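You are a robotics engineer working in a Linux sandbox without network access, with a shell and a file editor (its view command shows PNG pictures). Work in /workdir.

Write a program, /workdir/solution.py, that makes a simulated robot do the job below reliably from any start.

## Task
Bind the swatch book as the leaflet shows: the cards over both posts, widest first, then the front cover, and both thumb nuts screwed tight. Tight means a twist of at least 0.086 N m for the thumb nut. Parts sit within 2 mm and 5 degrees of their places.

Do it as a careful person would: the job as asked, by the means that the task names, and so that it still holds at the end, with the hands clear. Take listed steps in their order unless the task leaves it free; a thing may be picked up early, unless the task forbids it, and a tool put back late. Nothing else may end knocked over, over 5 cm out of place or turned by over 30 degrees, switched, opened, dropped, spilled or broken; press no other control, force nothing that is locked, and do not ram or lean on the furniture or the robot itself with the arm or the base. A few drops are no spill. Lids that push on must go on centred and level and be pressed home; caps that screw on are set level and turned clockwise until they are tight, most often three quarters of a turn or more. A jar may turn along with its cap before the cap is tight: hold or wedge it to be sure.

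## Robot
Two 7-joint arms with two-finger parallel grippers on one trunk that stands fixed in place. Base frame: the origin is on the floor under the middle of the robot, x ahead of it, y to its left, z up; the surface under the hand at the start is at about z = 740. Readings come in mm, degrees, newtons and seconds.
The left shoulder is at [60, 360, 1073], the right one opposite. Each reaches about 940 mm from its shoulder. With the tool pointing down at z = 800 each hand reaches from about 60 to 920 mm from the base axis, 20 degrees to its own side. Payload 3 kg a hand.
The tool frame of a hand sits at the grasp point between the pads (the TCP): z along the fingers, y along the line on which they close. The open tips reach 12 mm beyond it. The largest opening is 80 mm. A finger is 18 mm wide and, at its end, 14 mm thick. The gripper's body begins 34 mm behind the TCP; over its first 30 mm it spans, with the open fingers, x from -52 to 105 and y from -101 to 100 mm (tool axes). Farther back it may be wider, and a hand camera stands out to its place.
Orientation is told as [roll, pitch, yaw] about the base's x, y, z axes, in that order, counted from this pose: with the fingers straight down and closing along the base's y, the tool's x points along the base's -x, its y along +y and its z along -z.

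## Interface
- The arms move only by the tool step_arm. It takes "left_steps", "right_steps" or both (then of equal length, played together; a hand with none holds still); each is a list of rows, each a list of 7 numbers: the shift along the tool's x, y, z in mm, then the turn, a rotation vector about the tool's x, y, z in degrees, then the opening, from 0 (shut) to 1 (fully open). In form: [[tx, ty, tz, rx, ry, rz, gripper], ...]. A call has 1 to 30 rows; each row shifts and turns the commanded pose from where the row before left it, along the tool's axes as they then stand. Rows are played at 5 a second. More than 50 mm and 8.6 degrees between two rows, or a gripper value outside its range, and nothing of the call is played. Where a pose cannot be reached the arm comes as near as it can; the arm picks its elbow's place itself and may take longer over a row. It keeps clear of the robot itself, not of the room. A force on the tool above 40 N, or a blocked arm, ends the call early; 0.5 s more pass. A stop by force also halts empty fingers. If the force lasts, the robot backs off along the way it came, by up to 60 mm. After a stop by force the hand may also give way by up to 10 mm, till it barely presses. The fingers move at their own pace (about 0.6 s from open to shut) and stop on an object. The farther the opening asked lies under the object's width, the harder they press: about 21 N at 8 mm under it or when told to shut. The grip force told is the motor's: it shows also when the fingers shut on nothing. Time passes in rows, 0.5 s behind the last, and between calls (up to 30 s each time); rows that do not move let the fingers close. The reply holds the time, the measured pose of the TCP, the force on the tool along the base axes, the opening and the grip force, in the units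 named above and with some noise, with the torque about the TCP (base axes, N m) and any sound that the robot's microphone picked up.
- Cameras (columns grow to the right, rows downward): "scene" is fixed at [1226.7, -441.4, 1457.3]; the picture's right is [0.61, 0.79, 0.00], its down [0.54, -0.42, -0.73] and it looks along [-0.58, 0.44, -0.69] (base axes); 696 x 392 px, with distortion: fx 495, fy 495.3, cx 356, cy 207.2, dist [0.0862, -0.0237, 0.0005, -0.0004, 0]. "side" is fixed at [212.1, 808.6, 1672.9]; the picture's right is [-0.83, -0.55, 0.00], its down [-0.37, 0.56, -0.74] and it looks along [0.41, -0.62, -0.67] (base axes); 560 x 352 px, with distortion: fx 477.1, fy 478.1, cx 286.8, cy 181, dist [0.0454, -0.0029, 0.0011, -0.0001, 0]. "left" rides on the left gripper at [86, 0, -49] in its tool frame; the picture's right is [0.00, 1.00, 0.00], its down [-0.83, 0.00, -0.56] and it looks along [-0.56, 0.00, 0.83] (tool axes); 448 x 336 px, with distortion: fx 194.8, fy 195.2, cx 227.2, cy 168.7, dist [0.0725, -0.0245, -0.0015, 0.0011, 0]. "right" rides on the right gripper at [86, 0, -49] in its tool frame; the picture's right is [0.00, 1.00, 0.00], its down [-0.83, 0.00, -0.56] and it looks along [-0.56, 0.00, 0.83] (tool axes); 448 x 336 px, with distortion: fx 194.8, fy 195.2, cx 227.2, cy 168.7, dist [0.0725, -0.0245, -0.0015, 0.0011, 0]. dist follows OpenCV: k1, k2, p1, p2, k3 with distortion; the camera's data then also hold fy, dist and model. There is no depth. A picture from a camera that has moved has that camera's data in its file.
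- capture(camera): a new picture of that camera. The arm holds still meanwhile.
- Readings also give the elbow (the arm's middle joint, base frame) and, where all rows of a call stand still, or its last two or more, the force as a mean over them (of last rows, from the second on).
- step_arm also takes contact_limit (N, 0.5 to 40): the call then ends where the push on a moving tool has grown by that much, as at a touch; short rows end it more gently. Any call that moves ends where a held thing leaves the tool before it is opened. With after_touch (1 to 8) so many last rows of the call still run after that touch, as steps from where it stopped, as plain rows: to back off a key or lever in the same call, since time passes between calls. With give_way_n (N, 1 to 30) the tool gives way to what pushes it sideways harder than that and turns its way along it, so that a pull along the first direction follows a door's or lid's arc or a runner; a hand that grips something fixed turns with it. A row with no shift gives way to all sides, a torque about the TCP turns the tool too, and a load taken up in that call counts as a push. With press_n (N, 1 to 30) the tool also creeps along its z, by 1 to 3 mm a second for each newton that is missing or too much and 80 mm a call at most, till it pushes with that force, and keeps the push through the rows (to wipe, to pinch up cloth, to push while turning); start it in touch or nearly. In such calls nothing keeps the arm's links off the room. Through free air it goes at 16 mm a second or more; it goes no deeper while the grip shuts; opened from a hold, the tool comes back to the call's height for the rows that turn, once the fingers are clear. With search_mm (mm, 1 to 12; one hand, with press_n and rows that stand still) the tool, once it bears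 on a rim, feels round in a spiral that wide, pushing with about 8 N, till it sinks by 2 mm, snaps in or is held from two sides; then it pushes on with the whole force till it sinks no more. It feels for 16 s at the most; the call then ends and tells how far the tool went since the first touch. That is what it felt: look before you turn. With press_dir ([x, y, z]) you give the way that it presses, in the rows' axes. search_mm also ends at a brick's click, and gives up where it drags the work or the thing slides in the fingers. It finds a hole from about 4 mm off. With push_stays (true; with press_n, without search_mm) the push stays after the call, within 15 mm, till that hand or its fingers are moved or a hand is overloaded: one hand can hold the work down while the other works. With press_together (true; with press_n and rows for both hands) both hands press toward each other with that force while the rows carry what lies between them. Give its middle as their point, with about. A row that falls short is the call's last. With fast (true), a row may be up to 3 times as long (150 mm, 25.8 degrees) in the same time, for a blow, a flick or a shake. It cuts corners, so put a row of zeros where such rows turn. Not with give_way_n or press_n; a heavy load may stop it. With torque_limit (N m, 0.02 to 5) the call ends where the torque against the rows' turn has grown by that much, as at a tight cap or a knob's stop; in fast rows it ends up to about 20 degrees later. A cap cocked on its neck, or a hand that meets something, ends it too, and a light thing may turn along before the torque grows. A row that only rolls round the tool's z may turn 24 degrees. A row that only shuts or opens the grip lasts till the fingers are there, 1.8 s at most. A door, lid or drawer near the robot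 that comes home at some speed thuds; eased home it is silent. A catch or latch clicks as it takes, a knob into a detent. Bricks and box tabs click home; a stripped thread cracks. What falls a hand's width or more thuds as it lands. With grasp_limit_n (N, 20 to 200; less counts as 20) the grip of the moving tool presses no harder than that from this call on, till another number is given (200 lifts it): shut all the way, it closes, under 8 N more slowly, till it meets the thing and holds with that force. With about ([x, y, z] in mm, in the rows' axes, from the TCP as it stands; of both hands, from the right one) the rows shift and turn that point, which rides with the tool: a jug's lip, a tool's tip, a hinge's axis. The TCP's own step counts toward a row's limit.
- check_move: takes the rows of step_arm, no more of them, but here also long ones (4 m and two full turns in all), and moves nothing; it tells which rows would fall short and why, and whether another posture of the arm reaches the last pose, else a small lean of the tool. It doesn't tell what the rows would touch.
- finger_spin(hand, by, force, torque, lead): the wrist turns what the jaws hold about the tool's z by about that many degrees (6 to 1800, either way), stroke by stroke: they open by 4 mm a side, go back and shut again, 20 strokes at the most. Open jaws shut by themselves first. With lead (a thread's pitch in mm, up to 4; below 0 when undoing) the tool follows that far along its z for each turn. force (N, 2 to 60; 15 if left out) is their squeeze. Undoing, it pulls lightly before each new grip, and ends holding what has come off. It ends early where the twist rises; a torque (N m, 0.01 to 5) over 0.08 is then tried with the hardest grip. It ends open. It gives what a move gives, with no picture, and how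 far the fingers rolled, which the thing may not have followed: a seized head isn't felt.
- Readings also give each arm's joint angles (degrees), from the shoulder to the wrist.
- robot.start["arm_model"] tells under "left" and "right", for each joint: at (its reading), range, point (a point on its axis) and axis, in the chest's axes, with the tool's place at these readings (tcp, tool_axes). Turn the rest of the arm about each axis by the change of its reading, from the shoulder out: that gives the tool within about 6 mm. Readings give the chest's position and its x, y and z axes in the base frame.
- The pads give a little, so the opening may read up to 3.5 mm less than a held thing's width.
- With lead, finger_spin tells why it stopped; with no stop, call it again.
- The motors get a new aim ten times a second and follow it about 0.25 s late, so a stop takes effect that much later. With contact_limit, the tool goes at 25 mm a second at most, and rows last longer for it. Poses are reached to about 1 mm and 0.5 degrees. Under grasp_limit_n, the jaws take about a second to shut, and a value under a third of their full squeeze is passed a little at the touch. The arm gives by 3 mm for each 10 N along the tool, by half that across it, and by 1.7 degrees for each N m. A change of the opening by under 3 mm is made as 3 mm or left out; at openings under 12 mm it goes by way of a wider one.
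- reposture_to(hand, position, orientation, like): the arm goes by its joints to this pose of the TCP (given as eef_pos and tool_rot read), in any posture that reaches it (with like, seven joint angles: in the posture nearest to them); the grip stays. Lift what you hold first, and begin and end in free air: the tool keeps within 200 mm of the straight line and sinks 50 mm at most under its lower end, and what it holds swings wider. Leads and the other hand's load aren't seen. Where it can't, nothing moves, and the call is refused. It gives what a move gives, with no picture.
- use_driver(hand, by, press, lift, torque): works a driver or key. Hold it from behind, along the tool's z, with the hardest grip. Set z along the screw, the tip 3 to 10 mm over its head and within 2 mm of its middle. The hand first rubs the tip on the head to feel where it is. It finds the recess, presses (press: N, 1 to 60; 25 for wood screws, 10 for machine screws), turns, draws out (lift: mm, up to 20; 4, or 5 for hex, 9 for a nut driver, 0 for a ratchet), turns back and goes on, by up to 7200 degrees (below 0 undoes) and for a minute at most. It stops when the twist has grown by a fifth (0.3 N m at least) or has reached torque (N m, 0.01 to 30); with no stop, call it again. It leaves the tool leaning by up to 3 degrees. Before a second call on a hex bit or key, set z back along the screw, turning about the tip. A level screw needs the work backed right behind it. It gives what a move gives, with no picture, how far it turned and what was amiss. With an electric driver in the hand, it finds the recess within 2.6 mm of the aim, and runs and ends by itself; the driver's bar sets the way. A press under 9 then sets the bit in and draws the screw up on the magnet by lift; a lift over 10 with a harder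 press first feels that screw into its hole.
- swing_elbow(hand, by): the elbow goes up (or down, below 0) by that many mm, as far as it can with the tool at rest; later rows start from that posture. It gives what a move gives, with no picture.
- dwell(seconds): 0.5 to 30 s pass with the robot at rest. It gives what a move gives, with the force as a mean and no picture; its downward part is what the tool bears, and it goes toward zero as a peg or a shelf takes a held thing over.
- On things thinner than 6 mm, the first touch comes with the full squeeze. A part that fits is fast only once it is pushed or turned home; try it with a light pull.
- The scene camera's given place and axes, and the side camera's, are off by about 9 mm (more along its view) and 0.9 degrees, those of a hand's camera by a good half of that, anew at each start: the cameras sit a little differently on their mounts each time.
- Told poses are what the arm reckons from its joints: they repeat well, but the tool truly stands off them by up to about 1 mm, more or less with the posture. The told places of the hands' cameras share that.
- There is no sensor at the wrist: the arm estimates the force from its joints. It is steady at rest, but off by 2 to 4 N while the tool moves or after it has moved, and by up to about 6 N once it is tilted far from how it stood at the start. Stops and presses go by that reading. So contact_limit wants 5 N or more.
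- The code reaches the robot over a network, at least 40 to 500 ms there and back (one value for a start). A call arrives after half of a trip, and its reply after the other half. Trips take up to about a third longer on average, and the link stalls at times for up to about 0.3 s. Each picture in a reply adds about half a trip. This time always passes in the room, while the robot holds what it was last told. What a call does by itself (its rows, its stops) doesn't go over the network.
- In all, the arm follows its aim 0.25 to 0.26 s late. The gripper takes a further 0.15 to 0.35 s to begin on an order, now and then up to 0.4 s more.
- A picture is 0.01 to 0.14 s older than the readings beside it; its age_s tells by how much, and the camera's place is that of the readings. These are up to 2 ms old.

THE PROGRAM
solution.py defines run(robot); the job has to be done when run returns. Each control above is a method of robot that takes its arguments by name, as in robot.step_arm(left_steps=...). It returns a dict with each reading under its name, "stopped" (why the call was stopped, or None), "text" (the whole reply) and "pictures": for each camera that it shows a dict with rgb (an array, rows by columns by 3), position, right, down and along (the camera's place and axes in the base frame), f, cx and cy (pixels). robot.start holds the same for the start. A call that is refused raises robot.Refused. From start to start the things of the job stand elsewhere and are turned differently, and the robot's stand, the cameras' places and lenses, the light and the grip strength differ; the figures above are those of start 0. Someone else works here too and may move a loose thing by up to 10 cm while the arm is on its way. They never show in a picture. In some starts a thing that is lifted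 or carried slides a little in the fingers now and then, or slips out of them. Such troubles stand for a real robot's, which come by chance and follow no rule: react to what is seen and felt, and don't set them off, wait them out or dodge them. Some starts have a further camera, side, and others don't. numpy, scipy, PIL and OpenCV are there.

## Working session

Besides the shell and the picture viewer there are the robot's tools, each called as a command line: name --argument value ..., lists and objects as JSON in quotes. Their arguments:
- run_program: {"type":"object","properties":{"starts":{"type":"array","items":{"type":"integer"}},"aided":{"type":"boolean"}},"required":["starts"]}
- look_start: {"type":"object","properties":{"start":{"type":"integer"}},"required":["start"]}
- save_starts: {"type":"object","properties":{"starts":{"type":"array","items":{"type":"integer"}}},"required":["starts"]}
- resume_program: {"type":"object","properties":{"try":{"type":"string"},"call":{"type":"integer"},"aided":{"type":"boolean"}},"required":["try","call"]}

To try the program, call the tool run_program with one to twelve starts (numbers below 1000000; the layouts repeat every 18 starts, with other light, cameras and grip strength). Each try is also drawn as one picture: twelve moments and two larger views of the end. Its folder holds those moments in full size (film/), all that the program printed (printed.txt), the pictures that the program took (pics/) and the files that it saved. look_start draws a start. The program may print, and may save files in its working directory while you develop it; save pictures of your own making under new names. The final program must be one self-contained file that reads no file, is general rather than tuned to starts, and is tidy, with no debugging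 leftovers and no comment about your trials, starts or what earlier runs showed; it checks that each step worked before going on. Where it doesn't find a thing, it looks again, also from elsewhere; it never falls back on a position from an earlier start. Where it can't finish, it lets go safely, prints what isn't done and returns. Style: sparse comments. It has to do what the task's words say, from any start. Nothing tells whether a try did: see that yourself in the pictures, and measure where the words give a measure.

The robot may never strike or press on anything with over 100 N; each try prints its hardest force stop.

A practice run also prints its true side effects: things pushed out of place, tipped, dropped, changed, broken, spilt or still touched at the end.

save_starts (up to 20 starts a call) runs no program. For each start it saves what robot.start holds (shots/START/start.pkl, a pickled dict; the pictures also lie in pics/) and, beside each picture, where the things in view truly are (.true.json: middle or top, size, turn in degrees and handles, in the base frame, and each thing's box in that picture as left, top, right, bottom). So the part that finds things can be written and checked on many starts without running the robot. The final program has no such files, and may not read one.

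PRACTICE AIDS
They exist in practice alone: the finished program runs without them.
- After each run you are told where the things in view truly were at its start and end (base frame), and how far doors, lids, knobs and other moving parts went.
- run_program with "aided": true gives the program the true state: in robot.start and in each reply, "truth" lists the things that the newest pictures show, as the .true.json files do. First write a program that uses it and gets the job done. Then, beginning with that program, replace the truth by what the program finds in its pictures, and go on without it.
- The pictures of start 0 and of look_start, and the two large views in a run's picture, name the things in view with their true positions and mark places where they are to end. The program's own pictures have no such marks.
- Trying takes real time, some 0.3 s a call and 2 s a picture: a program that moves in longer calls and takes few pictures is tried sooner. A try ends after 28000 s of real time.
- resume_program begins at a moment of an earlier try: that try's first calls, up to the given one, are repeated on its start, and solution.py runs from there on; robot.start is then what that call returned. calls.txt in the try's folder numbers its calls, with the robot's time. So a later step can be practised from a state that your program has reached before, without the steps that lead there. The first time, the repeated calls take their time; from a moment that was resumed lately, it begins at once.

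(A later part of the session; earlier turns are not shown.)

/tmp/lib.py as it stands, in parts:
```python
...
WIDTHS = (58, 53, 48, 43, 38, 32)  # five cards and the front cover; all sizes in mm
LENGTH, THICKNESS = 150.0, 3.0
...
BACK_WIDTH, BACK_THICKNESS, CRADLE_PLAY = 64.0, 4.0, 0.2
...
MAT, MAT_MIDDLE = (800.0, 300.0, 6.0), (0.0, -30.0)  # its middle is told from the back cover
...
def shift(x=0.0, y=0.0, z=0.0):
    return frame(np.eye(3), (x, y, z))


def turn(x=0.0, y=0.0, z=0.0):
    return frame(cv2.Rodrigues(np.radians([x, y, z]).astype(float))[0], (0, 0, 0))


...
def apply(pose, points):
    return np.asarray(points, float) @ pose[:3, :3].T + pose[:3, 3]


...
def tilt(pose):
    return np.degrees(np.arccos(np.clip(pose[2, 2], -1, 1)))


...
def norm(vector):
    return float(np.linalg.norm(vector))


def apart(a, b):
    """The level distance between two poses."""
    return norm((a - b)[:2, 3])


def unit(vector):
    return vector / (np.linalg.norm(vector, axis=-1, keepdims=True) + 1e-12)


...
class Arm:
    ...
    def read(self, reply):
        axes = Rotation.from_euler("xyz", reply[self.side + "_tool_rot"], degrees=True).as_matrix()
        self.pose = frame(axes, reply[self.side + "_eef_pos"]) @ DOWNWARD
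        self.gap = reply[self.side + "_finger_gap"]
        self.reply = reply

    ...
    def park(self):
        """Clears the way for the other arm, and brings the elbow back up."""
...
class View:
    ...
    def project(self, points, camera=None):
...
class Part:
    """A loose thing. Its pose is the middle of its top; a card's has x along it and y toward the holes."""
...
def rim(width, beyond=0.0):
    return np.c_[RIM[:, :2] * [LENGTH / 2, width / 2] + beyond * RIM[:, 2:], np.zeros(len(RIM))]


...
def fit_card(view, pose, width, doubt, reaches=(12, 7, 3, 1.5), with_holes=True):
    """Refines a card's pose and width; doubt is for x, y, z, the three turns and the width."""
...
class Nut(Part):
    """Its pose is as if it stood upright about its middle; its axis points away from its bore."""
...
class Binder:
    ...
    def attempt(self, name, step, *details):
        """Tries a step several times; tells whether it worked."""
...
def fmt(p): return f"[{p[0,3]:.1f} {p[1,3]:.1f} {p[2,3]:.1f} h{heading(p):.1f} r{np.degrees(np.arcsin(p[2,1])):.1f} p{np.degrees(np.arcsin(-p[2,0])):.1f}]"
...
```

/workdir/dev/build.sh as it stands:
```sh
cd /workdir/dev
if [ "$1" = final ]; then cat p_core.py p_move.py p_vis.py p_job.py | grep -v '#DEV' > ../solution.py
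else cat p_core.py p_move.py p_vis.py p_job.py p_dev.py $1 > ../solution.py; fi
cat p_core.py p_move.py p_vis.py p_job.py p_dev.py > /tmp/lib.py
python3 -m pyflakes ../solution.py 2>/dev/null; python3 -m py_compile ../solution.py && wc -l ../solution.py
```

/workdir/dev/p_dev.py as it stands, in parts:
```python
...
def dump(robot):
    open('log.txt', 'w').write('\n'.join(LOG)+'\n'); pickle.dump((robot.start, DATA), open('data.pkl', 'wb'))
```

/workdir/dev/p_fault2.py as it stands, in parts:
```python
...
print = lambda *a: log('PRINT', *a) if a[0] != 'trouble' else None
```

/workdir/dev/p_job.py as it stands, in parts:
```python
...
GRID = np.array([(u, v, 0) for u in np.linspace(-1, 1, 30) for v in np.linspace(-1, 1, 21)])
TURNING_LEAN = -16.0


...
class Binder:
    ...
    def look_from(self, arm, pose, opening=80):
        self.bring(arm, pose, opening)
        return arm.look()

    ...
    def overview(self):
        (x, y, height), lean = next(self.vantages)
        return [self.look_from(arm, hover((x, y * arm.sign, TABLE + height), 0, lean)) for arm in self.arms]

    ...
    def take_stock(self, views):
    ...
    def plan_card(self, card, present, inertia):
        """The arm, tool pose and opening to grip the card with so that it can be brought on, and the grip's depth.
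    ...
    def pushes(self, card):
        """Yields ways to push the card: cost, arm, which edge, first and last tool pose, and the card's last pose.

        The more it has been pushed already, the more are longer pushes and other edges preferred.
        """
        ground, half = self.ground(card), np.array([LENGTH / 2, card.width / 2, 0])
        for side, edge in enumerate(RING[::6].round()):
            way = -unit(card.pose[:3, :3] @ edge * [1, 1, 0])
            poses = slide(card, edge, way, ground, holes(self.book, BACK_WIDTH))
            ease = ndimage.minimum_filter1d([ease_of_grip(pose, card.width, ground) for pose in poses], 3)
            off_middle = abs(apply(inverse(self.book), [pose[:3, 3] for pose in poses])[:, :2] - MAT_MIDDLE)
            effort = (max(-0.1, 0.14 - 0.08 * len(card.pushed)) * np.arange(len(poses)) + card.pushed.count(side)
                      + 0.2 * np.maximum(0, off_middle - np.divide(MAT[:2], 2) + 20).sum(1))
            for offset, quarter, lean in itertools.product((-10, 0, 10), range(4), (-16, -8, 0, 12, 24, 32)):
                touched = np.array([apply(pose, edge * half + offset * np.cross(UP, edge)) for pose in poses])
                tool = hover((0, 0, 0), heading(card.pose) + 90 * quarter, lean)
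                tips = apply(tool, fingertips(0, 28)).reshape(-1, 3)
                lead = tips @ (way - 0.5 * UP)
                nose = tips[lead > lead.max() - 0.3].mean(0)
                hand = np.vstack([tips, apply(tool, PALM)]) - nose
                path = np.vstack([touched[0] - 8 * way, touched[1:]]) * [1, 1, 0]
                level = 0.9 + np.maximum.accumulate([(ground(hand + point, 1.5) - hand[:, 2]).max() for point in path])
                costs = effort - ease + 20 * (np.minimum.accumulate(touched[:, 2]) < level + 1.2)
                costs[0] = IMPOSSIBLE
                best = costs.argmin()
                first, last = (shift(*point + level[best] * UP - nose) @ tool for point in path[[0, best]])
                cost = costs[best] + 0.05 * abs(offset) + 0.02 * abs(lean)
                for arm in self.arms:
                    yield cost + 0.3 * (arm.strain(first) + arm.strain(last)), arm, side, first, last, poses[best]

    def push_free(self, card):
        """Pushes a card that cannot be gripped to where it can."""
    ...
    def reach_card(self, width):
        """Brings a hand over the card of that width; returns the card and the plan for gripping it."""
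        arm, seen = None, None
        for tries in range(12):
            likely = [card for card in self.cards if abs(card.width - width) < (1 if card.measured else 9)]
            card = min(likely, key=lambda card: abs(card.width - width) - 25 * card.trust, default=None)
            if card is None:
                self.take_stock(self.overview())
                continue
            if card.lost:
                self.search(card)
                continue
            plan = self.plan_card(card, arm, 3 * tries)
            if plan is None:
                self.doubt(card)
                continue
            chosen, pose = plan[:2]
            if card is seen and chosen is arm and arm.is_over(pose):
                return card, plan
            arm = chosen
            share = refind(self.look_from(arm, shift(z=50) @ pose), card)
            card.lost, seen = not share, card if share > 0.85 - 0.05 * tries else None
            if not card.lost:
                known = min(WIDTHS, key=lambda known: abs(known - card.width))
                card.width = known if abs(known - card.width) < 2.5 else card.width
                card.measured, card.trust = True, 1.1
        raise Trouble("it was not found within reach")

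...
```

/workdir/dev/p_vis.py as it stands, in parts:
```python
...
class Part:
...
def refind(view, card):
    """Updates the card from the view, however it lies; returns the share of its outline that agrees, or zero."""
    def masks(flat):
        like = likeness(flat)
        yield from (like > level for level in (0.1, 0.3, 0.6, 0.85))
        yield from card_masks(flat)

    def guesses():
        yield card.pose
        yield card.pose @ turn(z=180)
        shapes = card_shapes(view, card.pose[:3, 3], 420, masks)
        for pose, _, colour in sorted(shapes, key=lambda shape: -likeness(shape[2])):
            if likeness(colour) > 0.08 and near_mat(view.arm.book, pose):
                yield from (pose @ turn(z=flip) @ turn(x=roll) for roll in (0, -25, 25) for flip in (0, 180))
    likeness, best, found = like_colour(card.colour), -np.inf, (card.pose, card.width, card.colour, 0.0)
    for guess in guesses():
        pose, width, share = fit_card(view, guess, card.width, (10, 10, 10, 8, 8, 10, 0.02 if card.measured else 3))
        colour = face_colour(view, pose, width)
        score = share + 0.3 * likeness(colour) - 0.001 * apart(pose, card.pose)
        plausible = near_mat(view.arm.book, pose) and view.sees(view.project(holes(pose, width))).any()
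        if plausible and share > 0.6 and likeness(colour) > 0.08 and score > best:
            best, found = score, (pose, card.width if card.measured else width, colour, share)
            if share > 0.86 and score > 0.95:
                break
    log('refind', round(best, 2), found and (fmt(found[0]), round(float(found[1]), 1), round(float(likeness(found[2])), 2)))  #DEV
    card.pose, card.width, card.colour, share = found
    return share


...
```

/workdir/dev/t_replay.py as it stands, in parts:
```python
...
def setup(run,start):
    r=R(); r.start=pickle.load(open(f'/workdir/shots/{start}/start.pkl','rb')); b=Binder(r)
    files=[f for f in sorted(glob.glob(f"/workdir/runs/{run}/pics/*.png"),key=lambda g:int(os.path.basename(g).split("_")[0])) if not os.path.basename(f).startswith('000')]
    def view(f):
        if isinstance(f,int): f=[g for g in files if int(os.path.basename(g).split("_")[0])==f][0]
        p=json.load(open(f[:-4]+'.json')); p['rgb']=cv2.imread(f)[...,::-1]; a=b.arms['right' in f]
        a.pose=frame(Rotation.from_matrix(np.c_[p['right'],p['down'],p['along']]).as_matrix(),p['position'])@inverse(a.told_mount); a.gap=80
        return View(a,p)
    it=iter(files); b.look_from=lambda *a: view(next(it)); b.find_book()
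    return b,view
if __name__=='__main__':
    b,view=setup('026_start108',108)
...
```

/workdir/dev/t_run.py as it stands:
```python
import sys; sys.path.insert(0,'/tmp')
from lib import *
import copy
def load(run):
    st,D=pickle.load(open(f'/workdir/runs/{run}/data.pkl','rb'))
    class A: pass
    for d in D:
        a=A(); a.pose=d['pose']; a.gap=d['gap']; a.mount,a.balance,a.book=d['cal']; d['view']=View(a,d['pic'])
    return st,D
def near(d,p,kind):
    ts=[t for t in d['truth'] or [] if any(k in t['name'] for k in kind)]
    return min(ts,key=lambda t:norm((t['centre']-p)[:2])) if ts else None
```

View /tmp/m.png

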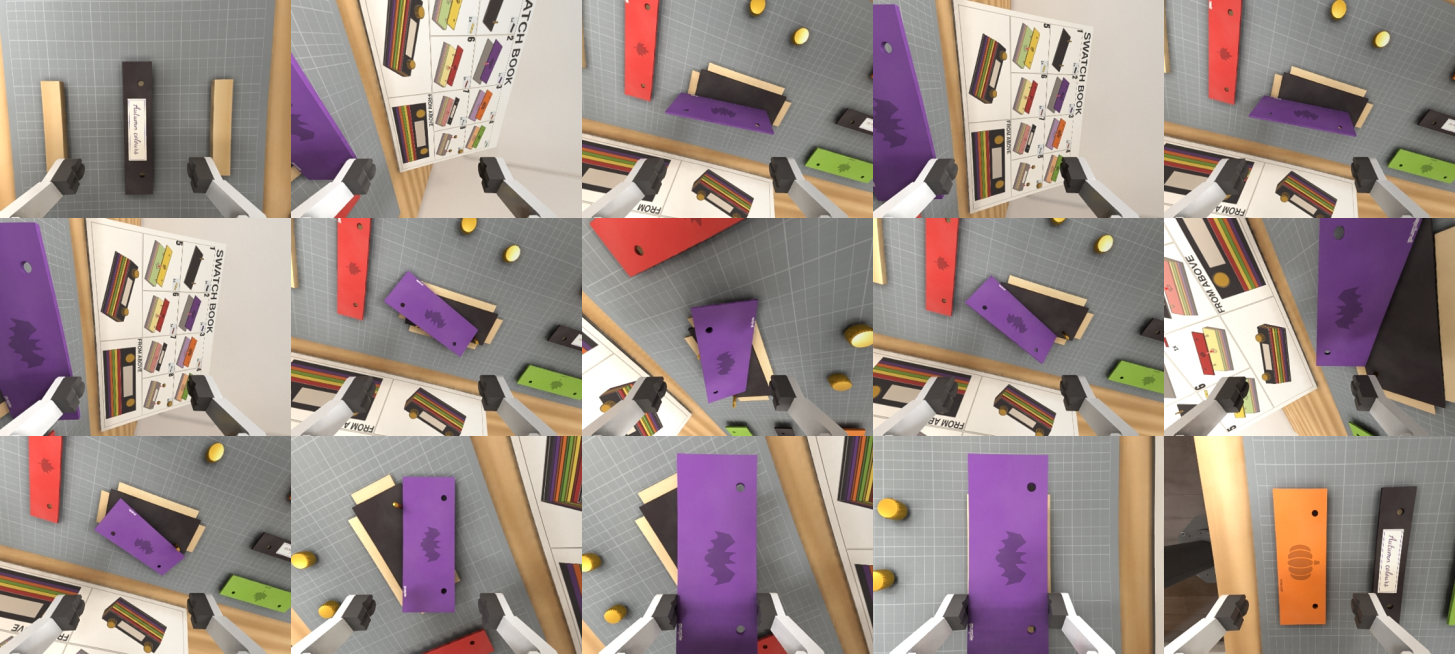

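```bash
cd /workdir/dev; cat > t_7778c.py <<'E'
from t_replay import *
b,view=setup('034_start7778',7778)
c0=min(b.cards,key=lambda c:abs(c.width-32)); v=view(405)
ims=[]
for w,dw in ((32.2,3),(32,.02),(38,.02)):
    p,ww,s=fit_card(v,c0.pose,w,(10,10,10,8,8,10,dw)); print(w,fmt(p),round(ww,1),round(s,2))
    im=cv2.resize(np.clip(v.rgb[70:320,170:260]*1.8,0,255).astype(np.uint8),None,fx=4,fy=4,interpolation=cv2.INTER_CUBIC)
    if not ims: ims.append(im.copy())
    for q in v.project(apply(p,rim(ww))): cv2.circle(im,tuple(np.round((q-[170,70]+.5)*4-.5).astype(int).tolist()),1,(0,255,0),-1)
    ims.append(im)
cv2.imwrite('/tmp/m.png',np.hstack(ims)[...,::-1])
print(v.rgb[110,183:240].mean(1).round().astype(int).tolist())
E
python3 t_7778c.py
```

```text
32.2 [712.0 144.5 756.5 h-89.8 r0.2 p0.4] 34.7 0.75
32 [710.6 144.8 756.3 h-89.7 r0.3 p-0.0] 32.0 0.85
38 [710.5 144.3 758.2 h-89.8 r25.4 p-0.1] 38.0 0.63
[123, 116, 127, 110, 106, 81, 59, 58, 59, 58, 58, 57, 56, 57, 57, 57, 56, 56, 55, 56, 57, 56, 56, 57, 58, 59, 58, 59, 61, 61, 60, 60, 60, 60, 60, 61, 59, 61, 61, 60, 60, 60, 61, 61, 60, 61, 62, 61, 60, 58, 60, 71, 74, 76, 78, 89, 90]
```

View /tmp/m.png

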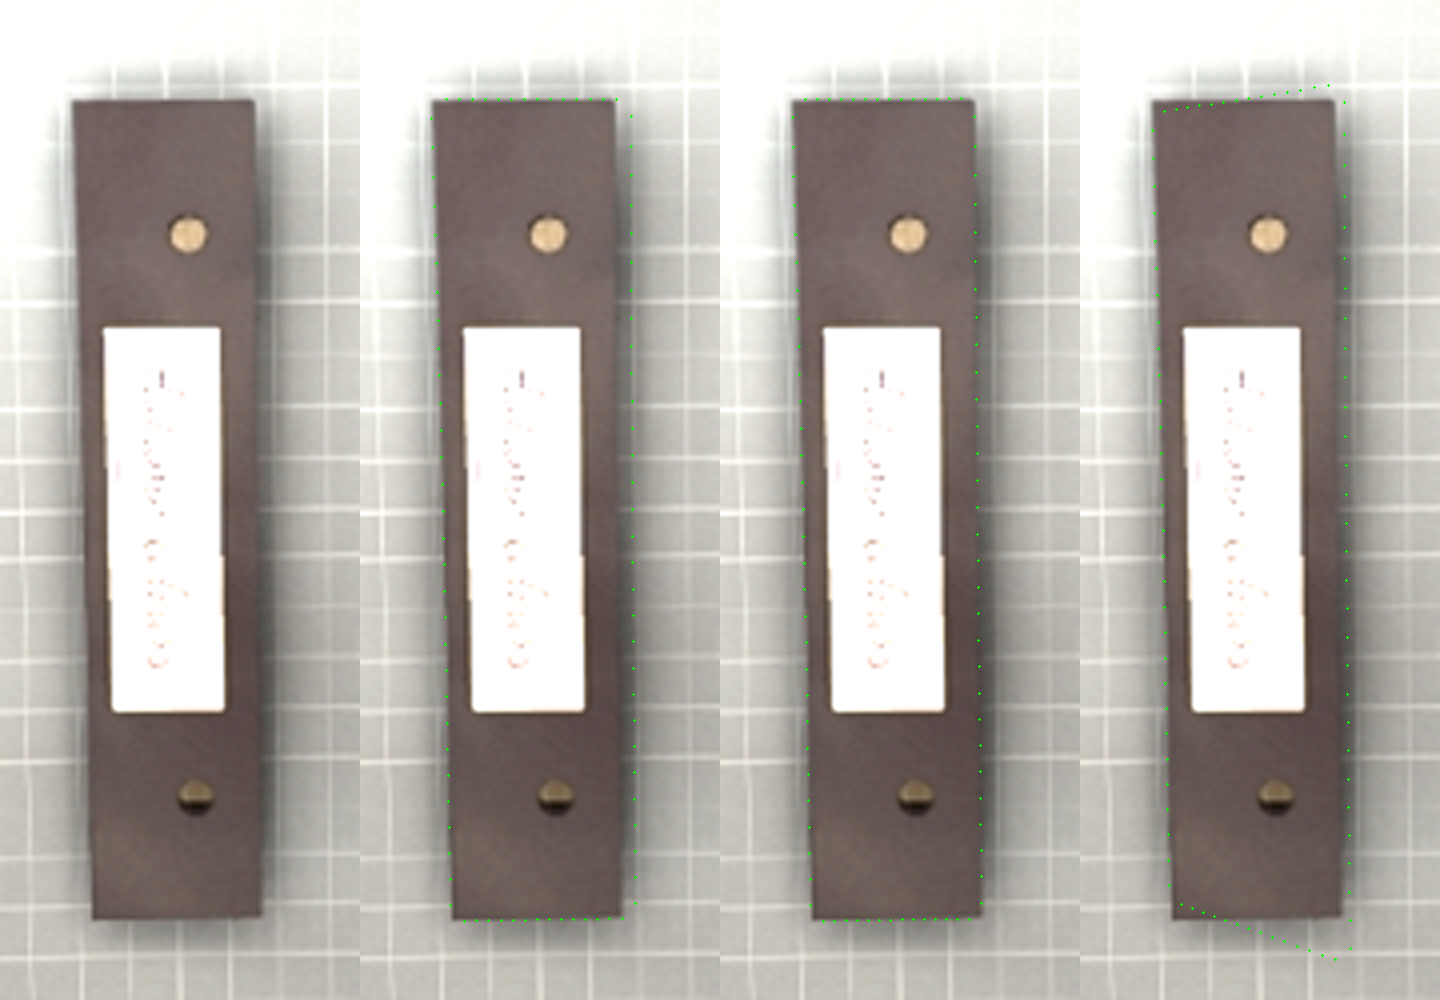

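```bash
cd /workdir/dev; python3 - <<'E'
def edit(f,*pairs):
    s=open(f).read()
    for a,b in pairs:
        assert s.count(a)==1,a
        s=s.replace(a,b)
    open(f,'w').write(s)
edit('p_vis.py',
('''    for guess in guesses():
        pose, width, share = fit_card(view, guess, card.width, (10, 10, 10, 8, 8, 10, 0.02 if card.measured else 3))
''','''    widths = sorted(WIDTHS, key=lambda width: abs(width - card.width))[:1 if card.measured else 3]
    for guess in guesses():
        pose, width, share = max((fit_card(view, guess, width, (10, 10, 10, 8, 8, 10, 0.02)) for width in widths),
                                 key=lambda fit: fit[2])
'''),
("(pose, card.width if card.measured else width, colour, share)","(pose, round(width), colour, share)"))
edit('p_job.py',
('''            if card is None:
                self.take_stock(self.overview())
''','''            if card is None:
                for other in self.cards:
                    other.measured = False
                self.take_stock(self.overview())
'''),
('''            plan = self.plan_card(card, arm, 3 * tries)
''','''            if tilt(card.pose) > STEEP:
                self.push_free(card)
                continue
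            plan = self.plan_card(card, arm, 3 * tries)
'''),
("self.look_from(arm, shift(z=50) @ pose), card)","self.look_from(arm, shift(z=50 + 3 * tries) @ pose), card)"),
('''                known = min(WIDTHS, key=lambda known: abs(known - card.width))
                card.width = known if abs(known - card.width) < 2.5 else card.width
''',''),
("TURNING_LEAN = -16.0\n","TURNING_LEAN, STEEP = -16.0, 50.0\n"),
('''            way = -unit(card.pose[:3, :3] @ edge * [1, 1, 0])
''','''            if card.pose[2, :3] @ edge > np.sin(np.radians(STEEP)):  # it would fall on its face
                continue
            way = -unit(card.pose[:3, :3] @ edge * [1, 1, 0])
'''),
('''            effort = (max(''','''            rearing = np.maximum.accumulate([max(35.0, tilt(pose)) for pose in poses])
            effort = (max('''),
('''np.divide(MAT[:2], 2) + 20).sum(1))''','''np.divide(MAT[:2], 2) + 20).sum(1)
                      + 0.3 * (rearing - rearing[0]))'''))
E
sh build.sh; cat > t_7778d.py <<'E'
from t_replay import *
b,view=setup('034_start7778',7778)
c=min(b.cards,key=lambda c:abs(c.width-32)); print(refind(view(405),c),c.width,fmt(c.pose))
c=min(b.cards,key=lambda c:abs(c.width-58)); c.width=58; c.measured=True; c.pose=b.book@shift(z=8)
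for i in (51,54,66,253,266,279,281,289,291):
    v=view(i); s=refind(v,c); P=list(b.pushes(c)); print(i,round(s,2),fmt(c.pose))
    for side in sorted({p[2] for p in P}):
        cost,arm,_,first,last,pose=min((p for p in P if p[2]==side),key=lambda p:p[0]); print('     ',side,round(cost,1),arm.side,first[:3,3].round(),(last-first)[:2,3].round(),fmt(pose))
E
python3 t_7778d.py
```

```text
1439 ../solution.py
0.8467741935483871 32 [710.6 144.8 756.3 h-89.7 r0.3 p-0.0]
51 0.96 [729.7 -131.0 764.9 h-84.0 r26.4 p0.3]
      0 -2.5 right [ 740. -227.  763.] [-11. 107.] [719.3 -31.5 753.0 h-84.0 r-0.0 p0.0]
      1 -2.7 right [ 772. -127.  763.] [-13.  -1.] [721.8 -131.8 753.0 h-84.0 r-0.0 p-0.0]
      2 -0.2 left [720. -35. 763.] [  1. -12.] [730.2 -135.0 766.0 h-84.0 r26.6 p-0.0]
      3 0.3 right [ 687. -135.  763.] [35.  2.] [753.6 -128.5 775.4 h-84.0 r36.6 p-3.8]
54 0.92 [729.2 -131.0 765.1 h-84.1 r26.8 p-0.1]
      0 -2.5 right [ 739. -228.  763.] [-11. 107.] [718.9 -31.6 753.0 h-84.1 r-0.0 p0.0]
      1 -2.9 right [ 775. -126.  763.] [-12.  -1.] [725.2 -131.5 753.0 h-84.1 r-0.0 p-0.0]
      2 -0.0 left [719. -35. 763.] [  1. -12.] [729.6 -135.0 766.7 h-84.1 r28.2 p0.0]
      3 -0.6 right [ 684. -136.  763.] [38.  3.] [753.1 -128.6 775.4 h-84.1 r36.6 p-3.8]
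66 0.95 [755.2 -127.2 778.3 h-84.3 r79.4 p0.1]
      0 1000.0 right [ 764. -216.  759.] [0. 0.] [755.2 -127.2 771.8 h-84.3 r0.0 p-14.6]
      2 -4.1 right [739. -34. 764.] [  1. -12.] [755.6 -131.2 772.8 h-84.3 r0.0 p-15.3]
      3 -0.1 right [ 709. -128.  763.] [44.  4.] [791.1 -124.1 764.1 h-84.3 r-2.7 p10.6]
253 0.96 [755.3 -127.6 778.4 h-84.3 r79.5 p0.3]
      0 1000.0 right [ 764. -216.  759.] [0. 0.] [755.3 -127.6 771.8 h-84.3 r0.0 p-14.6]
      2 -4.0 right [739. -34. 764.] [  1. -12.] [755.7 -131.5 772.8 h-84.3 r0.0 p-15.3]
      3 1.5 right [ 709. -124.  763.] [20.  0.] [759.3 -127.3 778.8 h-84.3 r43.4 p-4.4]
266 0.91 [755.1 -127.0 778.7 h-84.4 r79.6 p-0.1]
      0 1000.0 right [ 764. -216.  759.] [0. 0.] [755.1 -127.0 771.8 h-84.4 r0.0 p-14.6]
      2 -4.1 right [739. -34. 764.] [  1. -12.] [755.5 -131.0 772.8 h-84.4 r0.0 p-15.3]
      3 -0.1 right [ 710. -131.  763.] [44.  4.] [790.9 -123.2 764.1 h-84.4 r-2.7 p10.6]
279 0.97 [741.2 -131.0 764.4 h-111.4 r25.7 p0.9]
      0 1000.0 right [ 706. -221.  759.] [0. 0.] [741.2 -131.0 766.0 h-111.4 r26.6 p0.0]
      1 -2.7 right [ 786. -149.  763.] [-12.   5.] [733.7 -128.1 753.0 h-111.4 r-0.0 p-0.0]
      2 -1.7 right [783. -43. 764.] [-18. -45.] [726.6 -168.3 765.7 h-111.4 r24.0 p3.7]
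      3 -0.7 right [ 702. -115.  763.] [ 31. -12.] [767.1 -141.5 773.7 h-111.4 r-5.4 p-16.9]
281 0.88 [740.7 -130.3 764.9 h-111.6 r25.6 p0.2]
      0 1000.0 right [ 705. -220.  759.] [0. 0.] [740.7 -130.3 766.0 h-111.6 r26.6 p0.0]
      1 -2.7 right [ 785. -148.  763.] [-12.   5.] [733.2 -127.3 753.0 h-111.6 r-0.0 p-0.0]
      2 -2.1 right [783. -43. 764.] [-16. -41.] [727.4 -163.8 765.8 h-111.6 r23.4 p4.0]
      3 -0.5 right [ 701. -115.  763.] [ 35. -13.] [770.4 -142.1 773.5 h-111.6 r-5.0 p-16.9]
289 0.97 [758.5 -138.0 768.9 h-115.5 r40.8 p1.2]
      0 -2.6 right [ 717. -226.  763.] [15. 31.] [768.8 -116.3 770.1 h-115.5 r-0.0 p-13.2]
      1 -2.0 right [ 801. -151.  764.] [-23.  11.] [737.0 -127.3 753.0 h-115.5 r-0.0 p-0.0]
      2 -1.5 right [797. -57. 764.] [-21. -45.] [741.2 -174.1 771.2 h-115.5 r13.9 p11.6]
      3 3.7 right [ 726. -117.  763.] [ 40. -20.] [797.8 -157.7 752.3 h-115.5 r-2.9 p-1.4]
291 0.93 [758.1 -138.5 770.6 h-115.6 r39.9 p0.2]
      0 -3.7 right [ 716. -226.  763.] [15. 31.] [768.4 -116.9 770.1 h-115.6 r-0.0 p-13.2]
      1 -2.2 right [ 798. -158.  763.] [-23.  11.] [736.5 -128.1 753.0 h-115.6 r-0.0 p-0.0]
      2 -2.6 right [797. -58. 764.] [-21. -45.] [740.8 -174.6 771.2 h-115.6 r13.9 p11.6]
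      3 3.7 right [ 718. -119.  763.] [ 41. -20.] [797.7 -157.6 752.3 h-115.6 r-2.9 p-1.4]
```

```bash
cd /workdir/dev; cat > t_ident.py <<'E'
import os; os.environ['OMP_NUM_THREADS']='1'
from t_replay import *
from multiprocessing import Pool
OFF={58:(-30,-250),53:(-125,250),48:(65,250),43:(-30,-340),38:(-30,-160),32:(-30,250)}
def one(run):
    try: b,view=setup(run,140)
    except Exception as e: return [(run,'SETUP',repr(e))]
    ids=sorted(int(os.path.basename(f).split('_')[0]) for f in glob.glob(f'/workdir/runs/{run}/pics/*.png'))
    ids=[i for i in ids if i][10:]; out=[]
    for w,o in OFF.items():
        c=min(b.cards,key=lambda c:norm(c.pose[:2,3]-b.book[:2,3]-o))
        for i in ids:
            v=view(i)
            if apart(v.tool,c.pose)<45 and 40<v.tool[2,3]-c.pose[2,3]<70: break
        else: out.append((run,'NOVIEW',w)); continue
        w0=c.width; d=copy.deepcopy(c); s=refind(v,d)
        other=max(fit_card(v,p,k,(10,10,10,8,8,10,.02))[2] for k in WIDTHS if k!=w and abs(k-w)<7 for p in (c.pose,c.pose@turn(z=180)))
        out.append((run,w,d.width,round(w0,1),round(s,2),round(other,2),round(tilt(d.pose),1),i))
    return out
if __name__=='__main__':
    runs=[os.path.basename(r) for k in ('026','029','032','034') for r in sorted(glob.glob(f'/workdir/runs/{k}_*'))]
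    R=sum(Pool(4).map(one,runs),[])
    print([r for r in R if isinstance(r[1],str)]); R=[r for r in R if not isinstance(r[1],str)]
    print(len(R),'wrong',[r for r in R if r[1]!=r[2]])
    for w in WIDTHS:
        A=np.array([r[3:7] for r in R if r[1]==w],float); print(w,'rough',A[:,0].min(),A[:,0].max(),'share min',A[:,1].min(),'other max',A[:,2].max(),'margin',round((A[:,1]-A[:,2]).min(),2),'tilt max',A[:,3].max())
    for r in sorted(R,key=lambda r:r[4]-r[5])[:6]: print(*r)
E
time python3 t_ident.py
```

```text
[]
288 wrong []
58 rough 55.7 58.1 share min 0.96 other max 0.76 margin 0.22 tilt max 1.0
53 rough 52.5 53.4 share min 0.99 other max 0.81 margin 0.19 tilt max 0.8
48 rough 45.6 47.7 share min 0.98 other max 0.81 margin 0.19 tilt max 0.9
43 rough 41.1 43.7 share min 0.97 other max 0.79 margin 0.21 tilt max 0.9
38 rough 35.0 38.6 share min 0.92 other max 0.79 margin 0.19 tilt max 0.9
32 rough 31.5 38.3 share min 0.74 other max 0.79 margin 0.14 tilt max 2.1
034_start1010 32 32 32.1 0.74 0.6 2.0 148
029_start131 32 32 31.6 0.9 0.72 0.5 149
029_start136 32 32 31.5 0.92 0.74 0.5 157
026_start111 32 32 31.9 0.83 0.64 0.4 149
029_start140 32 32 33.6 0.96 0.77 0.3 279
032_start152 48 48 46.5 1.0 0.81 0.4 88
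real	1m47.703s
user	3m27.275s
sys	0m5.014s
```

```bash
cd /workdir/dev; cat p_dev.py p_fault2.py; grep capture ../runs/034_start7778/calls.txt | sed -n 11,18p | tr '\n' ';'; cat > mk_resume.py <<'E'
from t_replay import *
import base64
b,view=setup('034_start7778',7778)
st=copy.deepcopy(b.robot.start); st.pop('truth',None)
for p in st['pictures'].values(): p['rgb']=None
S=dict(start=st,arms=[(a.mount,a.balance,a.book) for a in b.arms],book=b.book,mat=b.mat,risers=b.risers,cards=[vars(c) for c in b.cards],nuts=[(n.top,n.trust) for n in b.nuts],colour=b.stack[0].colour)
open('p_resume.py','w').write(f'''
import base64
_S = pickle.loads(base64.b64decode({base64.b64encode(pickle.dumps(S))!r}))
def run(robot):
    class R:
        start = _S['start']
        def __getattr__(self, k): return getattr(robot, k)
    r = R(); b = Binder(r); now = robot.dwell(seconds=0.5)
    for a, cal in zip(b.arms, _S['arms']):
        a.mount, a.balance, a.book = cal; a.read(now); a.aim = a.pose; a.opening = min(80, a.gap)
    b.book, b.mat, b.risers = _S['book'], _S['mat'], _S['risers']
    b.cards = [Part(c['pose'], LENGTH, c['width'], c['colour'], c['trust']) for c in _S['cards']]
    b.nuts = [Nut(t, trust=k) for t, k in _S['nuts']]; b.stack = [Part(b.book, LENGTH, BACK_WIDTH, _S['colour'])]
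    c = max(b.cards, key=lambda c: c.width); c.width, c.measured, c.lost, c.trust, c.pose = 58, True, True, 1.1, b.book @ shift(z=8)
    try:
        for w in WIDTHS: print(w, b.attempt(str(w), b.bind_card, w))
        for a in b.arms: a.park()
    finally: dump(r)
''')
E
python3 mk_resume.py; sh build.sh p_resume.py
```

```text
import pickle, time
np.set_printoptions(suppress=True, linewidth=200, precision=2)
KNOWN = ('t:', 'left_', 'right_', 'chest', 'left joints allow', 'right joints allow', 'truth')
LOG, DATA = [], []
def log(*a): LOG.append(' '.join(str(x) for x in a))
def fmt(p): return f"[{p[0,3]:.1f} {p[1,3]:.1f} {p[2,3]:.1f} h{heading(p):.1f} r{np.degrees(np.arcsin(p[2,1])):.1f} p{np.degrees(np.arcsin(-p[2,0])):.1f}]"
def log_move(a, goal, options):
    L = a.reply; h = a.side
    extra = [l for l in L['text'].split('\n') if not l.startswith(KNOWN)]
    log('   .', h[0], L['t'], L[h+'_eef_pos'], L[h+'_tool_rot'], 'e', (a.pose-goal)[:3, 3].round(1), 'F', L[h+'_contact_force'], 'g', L[h+'_finger_gap'], L[h+'_grasp_force'], 'E', np.round(L[h+'_elbow']).astype(int).tolist(), *extra)
def keep(a, reply):
    import sys
    f = sys._getframe(2)
    while f.f_code.co_name in ('look_from', '<listcomp>', '<genexpr>'): f = f.f_back
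    DATA.append(dict(tag=f.f_code.co_name, side=a.side, pose=a.pose, gap=a.gap, pic=reply['pictures'][a.side], truth=reply.get('truth'), cal=(a.mount, a.balance, a.book)))
    log('#', len(DATA)-1, DATA[-1]['tag'])
def dump(robot):
    open('log.txt', 'w').write('\n'.join(LOG)+'\n'); pickle.dump((robot.start, DATA), open('data.pkl', 'wb'))
_rng = np.random.default_rng(int(time.time())); _drops = {}
def _truth(arm, w):
    t = [t for t in arm.robot.capture(camera='scene').get('truth', []) + arm.robot.capture(camera=arm.side).get('truth', []) if abs(t['size'][1] - w) < 1.5 and t['size'][0] == 150]
    return [(x['centre'], x['yaw'], x['tilt']) for x in t[:1]]
_thread = Binder.thread_card
def thread_card(self, arm):
    card = arm.load
    if _drops.get(card.width, 0) < 1:
        _drops[card.width] = 1
        side = _rng.choice([-1, 1]); across = unit(card.pose[:3, 1] * [1, 1, 0])
        d = _rng.uniform(13, 11 + card.width / 2 + 8) if _rng.random() < 0.4 else _rng.uniform(12.5, 17)
        goals = [shift(*across * d * s - 28 * UP) @ arm.aim for s in (side, -side)]
        goal = goals[0] if arm.strain(goals[0]) < 100 else goals[1]
        arm.go(goal); arm.move(opening=card.width + 14, rest=4); arm.rise(40); arm.move(opening=card.width - 8, rest=3)
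        raise Trouble(f'INJECTED {card.width} {_truth(arm, card.width)}')
    if _drops[card.width] < 2 and _rng.random() < 0.6:
        cost, goal = cheapest(self.destinations(arm, card), lambda goal: arm.strain(goal @ arm.hold))
        if apart(goal, arm.book) < 40:
            _drops[card.width] = 2
            goal = shift(_rng.uniform(-8, 3), _rng.uniform(-14, 14), 14) @ goal @ arm.hold
            arm.go(*arm.route(goal, arm.aim[2, 3])); arm.move(opening=card.width + 14, rest=4); arm.rise(40); arm.move(opening=card.width - 8, rest=3)
            raise Trouble(f'INJECTED {card.width} {_truth(arm, card.width)}')
    return _thread(self, arm)
Binder.thread_card = thread_card
_drag = Binder.push_free
def drag(self, card):
    _drag(self, card)
    arm = min(self.arms, key=lambda a: a.pose[2, 3]); log('DRAGGED', _truth(arm, card.width))
Binder.push_free = drag
def fasten_nut(self, end): pass
Binder.fasten_nut = fasten_nut
print = lambda *a: log('PRINT', *a) if a[0] != 'trouble' else None
26 51.5 s capture;33 62.8 s capture;36 69.8 s capture;40 78.3 s capture;42 84.0 s capture;51 109.1 s capture;55 123.7 s capture;59 132.6 s capture;1457 ../solution.py
```

resume_program --try "034_start7778" --call 51 --aided true

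```text
start 7778: the program ran to its end; ended at 451 s after 171 calls; force stops 1, the hardest at 40 N; side effects: none; picture: runs/036_start7778/film.png
truly, at the start (base frame, mm): purple swatch card middle [710.0, -355.0, 755.0], turned 0.0 degrees; orange swatch card middle [615.0, 145.0, 755.0], turned -90.0 degrees; green swatch card middle [805.0, 145.0, 755.0], turned -90.0 degrees; yellow swatch card middle [710.0, -445.0, 755.0], turned 0.0 degrees; red swatch card middle [710.0, -265.0, 755.0], turned 0.0 degrees; front cover middle [710.0, 145.0, 755.0], turned -90.0 degrees; thumb nut middle [625.0, -58.0, 752.0], turned -90.0 degrees; thumb nut middle [612.0, -128.0, 752.0], turned 70.0 degrees; swatch project board middle [710.0, -105.0, 747.0], turned -90.0 degrees; back cover middle [740.0, -105.0, 761.0], turned -90.0 degrees
truly, at the end (base frame, mm): purple swatch card middle [744.0, -105.0, 751.0], turned -90.0 degrees; orange swatch card middle [747.0, -105.0, 754.0], turned -90.0 degrees; green swatch card middle [750.0, -105.0, 757.0], turned -90.0 degrees; yellow swatch card middle [752.0, -105.0, 760.0], turned -90.0 degrees; red swatch card middle [755.0, -105.0, 763.0], turned -90.0 degrees; front cover middle [757.0, -105.0, 766.0], turned -90.0 degrees; thumb nut middle [626.0, -58.0, 752.0], turned -90.0 degrees; thumb nut middle [613.0, -128.0, 752.0], turned 70.0 degrees; swatch project board middle [712.0, -105.0, 747.0], turned -90.0 degrees; back cover middle [741.0, -105.0, 761.0], turned -90.0 degrees
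Setback with 58: stopped in row 2 (right hand): the held thing left the tool.
58 True
53 True
48 True
43 True
38 True
32 True
```

```bash
cd /workdir; r=$(ls -d runs/*_start7778 | tail -1); echo $r; grep -E '^(TROUBLE|drag|book|==|plan)' $r/log.txt | cut -c1-170
```

```text
runs/036_start7778
== bind_card (58,)
drag 1 [777.9 -144.6 748.2 h99.4 r-73.2 p-7.2] -> [797.2 -149.9 752.1 h99.4 r4.3 p-0.7] 2.2 right [724.8 -131.2 763.1 h99.4 r0.0 p-0.0] 0.8
plan 334.1 right (7, 180, 0, 38, np.float64(-13.001482030223507)) [ 9.   -4.05] 1.5
plan 314.4 right (7, 180, 0, 20, np.float64(-12.671797478715298)) [ 9.08 -3.65] 1.5
drag 3 [748.2 -130.4 767.0 h-101.4 r31.7 p0.2] -> [759.9 -132.8 772.8 h-101.4 r0.0 p-15.3] -3.8 right [708.4 -122.3 763.1 h-11.4 r0.0 p-0.0] 1.2
plan 320.7 right (7, 180, 0, 38, 0) [-4.09 -4.09] 1.5
plan 318.8 right (7, 180, 0, 38, 0) [-4.15 -4.15] 1.8
drag 3 [754.7 -131.6 769.2 h-101.9 r37.4 p0.1] -> [762.5 -133.2 772.8 h-101.9 r0.0 p-15.3] -3.5 right [716.7 -123.5 763.1 h-11.9 r0.0 p-0.0] 1.4
plan 326.2 right (7, 180, 0, 38, 0) [-4.43 -4.43] 1.8
plan 317.6 right (7, 180, 0, 20, 0) [-4.18 -4.18] 1.9
drag 2 [754.4 -132.4 768.8 h-105.6 r36.1 p-0.1] -> [742.6 -174.8 770.8 h-105.6 r33.4 p4.4] -3.6 right [787.0 -40.8 764.2 h-15.6 r0.0 p-8.0] 1.5
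plan 10.6 right (14, 180, 0, -30, 0) [4.85 4.85] 0.5
plan 6.5 right (14, 180, 0, -30, 0) [5.4 5.4] 0.1
TROUBLE stopped in row 2 (right hand): the held thing left the tool
== bind_card (58,)
plan 13.2 right (14, 180, 0, -30, 0) [4.09 4.09] 0.7
plan 6.8 right (14, 180, 0, -30, 0) [5.23 5.23] 0.1
== bind_card (53,)
plan 0.2 right (14, 0, 24, 20, 0) [9.5 9.5] 0.0
plan 0.3 right (14, 0, 24, 20, 0) [9.5 9.5] 0.0
== bind_card (48,)
plan 0.6 left (14, 180, 30, 20, 0) [9.5 9.5] 0.0
plan 0.6 left (14, 180, 30, 20, 0) [9.5 9.5] 0.0
== bind_card (43,)
plan -0.0 right (14, 0, 24, 20, 0) [9.5 9.5] 0.0
plan -0.0 right (14, 0, 24, 20, 0) [9.5 9.5] 0.0
== bind_card (38,)
plan 0.0 right (14, 0, 24, 20, 0) [9.5 9.5] 0.0
plan 0.0 right (14, 0, 24, 20, 0) [9.5 9.5] 0.0
== bind_card (32,)
plan 0.6 right (14, 0, 30, 20, 0) [8. 8.] 0.0
plan 0.6 right (14, 0, 30, 20, 0) [8. 8.] 0.0
```

```bash
cd /workdir; r=runs/036_start7778; grep -n -B4 -A2 -iE 'above 40|force on|stopped' $r/log.txt | cut -c1-260 | head -50; cd dev; cat > t_x.py <<'E'
from t_run import *
st,D=load('036_start7778')
d=D[0]; v=d['view']; print([ (t['centre'],t['yaw'],t['tilt']) for t in d['truth'] if 'purple' in t['name']])
exec(open('p_resume.py').read().split('def run')[0])
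c=max(_S['cards'],key=lambda c:c['width']); c=Part(_S['book']@shift(z=8),150,58,c['colour'],measured=True)
import lib; f=lib.fit_card
def g(*a,**k):
    r=f(*a,**k); print(fmt(a[1]),'->',fmt(r[0]),round(r[2],2),apply(r[0],rim(58))[:,2].min().round(1)); return r
lib.fit_card=g
print(refind(v,c),fmt(c.pose))
E
python3 t_x.py
```

```text
10-# 2 overview
11-refind 0.89 ('[777.9 -144.6 748.2 h99.4 r-73.2 p-7.2]', 58.0, 0.86)
12-drag 1 [777.9 -144.6 748.2 h99.4 r-73.2 p-7.2] -> [797.2 -149.9 752.1 h99.4 r4.3 p-0.7] 2.2 right [724.8 -131.2 763.1 h99.4 r0.0 p-0.0] 0.8
13-   . r 131.7 [725.1, -131.2, 793.8] [0.0, 0.1, 99.5] e [ 0.3 -0.   0.7] F [1.5, -0.3, 0.1] g 0.0 18.7 E [349, -310, 1216]
14:   . r 134.3 [726.4, -130.3, 772.2] [-0.2, 0.0, 99.4] e [1.6 0.9 9.1] F [0.4, -0.7, 2.0] g 0.0 18.9 E [355, -307, 1203] stopped in row 10 (right hand): the force on the tool changed by as much as was asked; the commanded pose now lies on the row's line, as 
15:   . r 136.4 [734.7, -133.9, 769.2] [-0.2, 0.0, 99.4] e [-17.1   4.7   6.1] F [-3.6, -2.0, 4.1] g 0.0 18.8 E [359, -308, 1195] stopped in row 8 (right hand): the force on the tool changed by as much as was asked; the commanded pose now lies on the row's lin
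16:   . r 137.9 [735.8, -134.1, 770.0] [-0.3, 0.0, 99.4] e [-16.    4.5   6.3] F [-1.1, -0.8, 4.2] g 0.0 19.0 E [359, -308, 1194] stopped in row 4 (right hand): the force on the tool changed by as much as was asked; the commanded pose now lies on the row's lin
17:   . r 139.4 [737.6, -134.0, 771.1] [0.0, 0.0, 99.3] e [-14.2   4.6   6.8] F [-4.3, -0.6, 4.6] g 0.0 18.5 E [359, -308, 1193] stopped in row 5 (right hand): the force on the tool changed by as much as was asked; the commanded pose now lies on the row's line
18-   . r 140.6 [733.5, -133.5, 770.0] [0.2, 0.1, 99.4] e [ 0.7 -0.8 -2.1] F [-1.0, -1.4, 0.3] g 0.0 18.6 E [358, -308, 1195]
19-   . r 142.3 [733.5, -133.8, 814.5] [0.2, 0.1, 99.4] e [ 0.7 -1.1 -2.6] F [1.0, -0.9, 0.7] g 0.0 18.8 E [347, -312, 1221]
--
74-threaded? [[3.3, -75.3, -3.3], [-53.9, -58.5, -3.1]]
75-   . r 235.7 [703.4, -187.3, 802.5] [-0.1, 0.2, 56.8] e [-0.   0.3 -1.4] F [1.3, -0.1, 0.9] g 72.0 0.1 E [332, -327, 1251]
76-   . r 237.8 [703.5, -187.6, 776.1] [-0.1, 0.2, 56.8] e [ 0.1 -0.  -0.8] F [2.5, 1.0, 1.8] g 72.0 0.0 E [341, -325, 1236]
77-   . r 239.9 [703.4, -187.3, 758.1] [0.0, 0.2, 56.8] e [-0.   0.3 -0.8] F [0.4, 0.6, 3.5] g 72.2 0.7 E [347, -323, 1225]
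78:   . r 241.0 [703.2, -187.0, 758.2] [0.1, 0.2, 56.9] e [-0.2  0.6 -0.7] F [1.7, -1.8, 1.6] g 57.4 17.4 E [347, -323, 1225] stops so far: 1, the hardest at 40 N stopped in row 1 (right hand): the force on the tool passed its limit at 40 N (the readings are f
79:   . r 241.8 [703.3, -187.5, 776.9] [0.1, 0.1, 56.9] e [  0.1  -0.5 -22.5] F [0.4, 0.7, 0.9] g 50.4 0.0 E [341, -325, 1237] stops so far: 1, the hardest at 40 N stopped in row 2 (right hand): the held thing left the tool; the commanded pose is now the measu
80:TROUBLE stopped in row 2 (right hand): the held thing left the tool
81-   . r 243.3 [703.0, -187.6, 776.5] [0.1, 0.2, 56.9] e [-0.3 -0.1 -0.4] F [-0.1, -0.7, 0.4] g 72.3 0.0 E [341, -325, 1236] stops so far: 1, the hardest at 40 N
82-   . r 245.3 [703.3, -187.6, 826.5] [0.1, 0.2, 56.9] e [ 0.  -0.1  0.1] F [0.1, 0.5, 1.8] g 72.3 0.1 E [323, -329, 1264] stops so far: 1, the hardest at 40 N
[([757.0, -127.0, 779.0], -85.0, 79)]
[740.6 -103.5 758.0 h-89.8 r0.0 p-0.0] -> [738.3 -104.5 750.2 h-89.7 r0.6 p0.1] 0.54 749.8
[740.6 -103.5 758.0 h90.2 r0.0 p-0.0] -> [738.2 -104.1 750.5 h90.2 r-1.0 p0.9] 0.48 749.0
[741.0 -104.1 758.0 h91.7 r0.0 p-0.0] -> [738.2 -104.2 750.5 h90.2 r-0.9 p0.7] 0.48 749.2
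[741.0 -104.1 758.0 h-88.3 r0.0 p-0.0] -> [738.3 -104.6 750.2 h-89.7 r0.6 p0.1] 0.54 749.7
[741.0 -104.1 758.0 h91.7 r-25.0 p-0.0] -> [738.0 -103.3 751.8 h89.7 r-6.6 p2.9] 0.47 744.8
[741.0 -104.1 758.0 h-88.3 r-25.0 p-0.0] -> [730.0 -99.9 757.9 h-92.1 r-32.4 p-11.1] 0.48 728.6
[741.0 -104.1 758.0 h91.7 r25.0 p-0.0] -> [733.6 -112.1 753.8 h93.6 r23.2 p-15.0] 0.42 723.7
[741.0 -104.1 758.0 h-88.3 r25.0 p-0.0] -> [738.4 -105.3 749.9 h-89.3 r5.7 p1.7] 0.53 744.9
[735.6 -104.5 758.0 h90.0 r0.0 p-0.0] -> [738.2 -104.1 750.5 h90.2 r-0.9 p0.8] 0.49 749.0
[735.6 -104.5 758.0 h-90.0 r0.0 p-0.0] -> [738.3 -104.5 750.2 h-89.7 r0.5 p0.1] 0.55 749.8
[735.6 -104.5 758.0 h90.0 r-25.0 p-0.0] -> [738.0 -103.1 752.1 h89.6 r-7.1 p3.5] 0.45 744.2
[735.6 -104.5 758.0 h-90.0 r-25.0 p-0.0] -> [729.0 -99.8 758.3 h-92.2 r-34.8 p-11.8] 0.47 727.0
[735.6 -104.5 758.0 h90.0 r25.0 p-0.0] -> [729.1 -100.1 757.2 h87.8 r35.2 p12.0] 0.47 725.4
[735.6 -104.5 758.0 h-90.0 r25.0 p-0.0] -> [738.4 -105.1 749.9 h-89.4 r5.2 p1.4] 0.53 745.5
0.0 [740.6 -103.5 758.0 h-89.8 r0.0 p-0.0]
```

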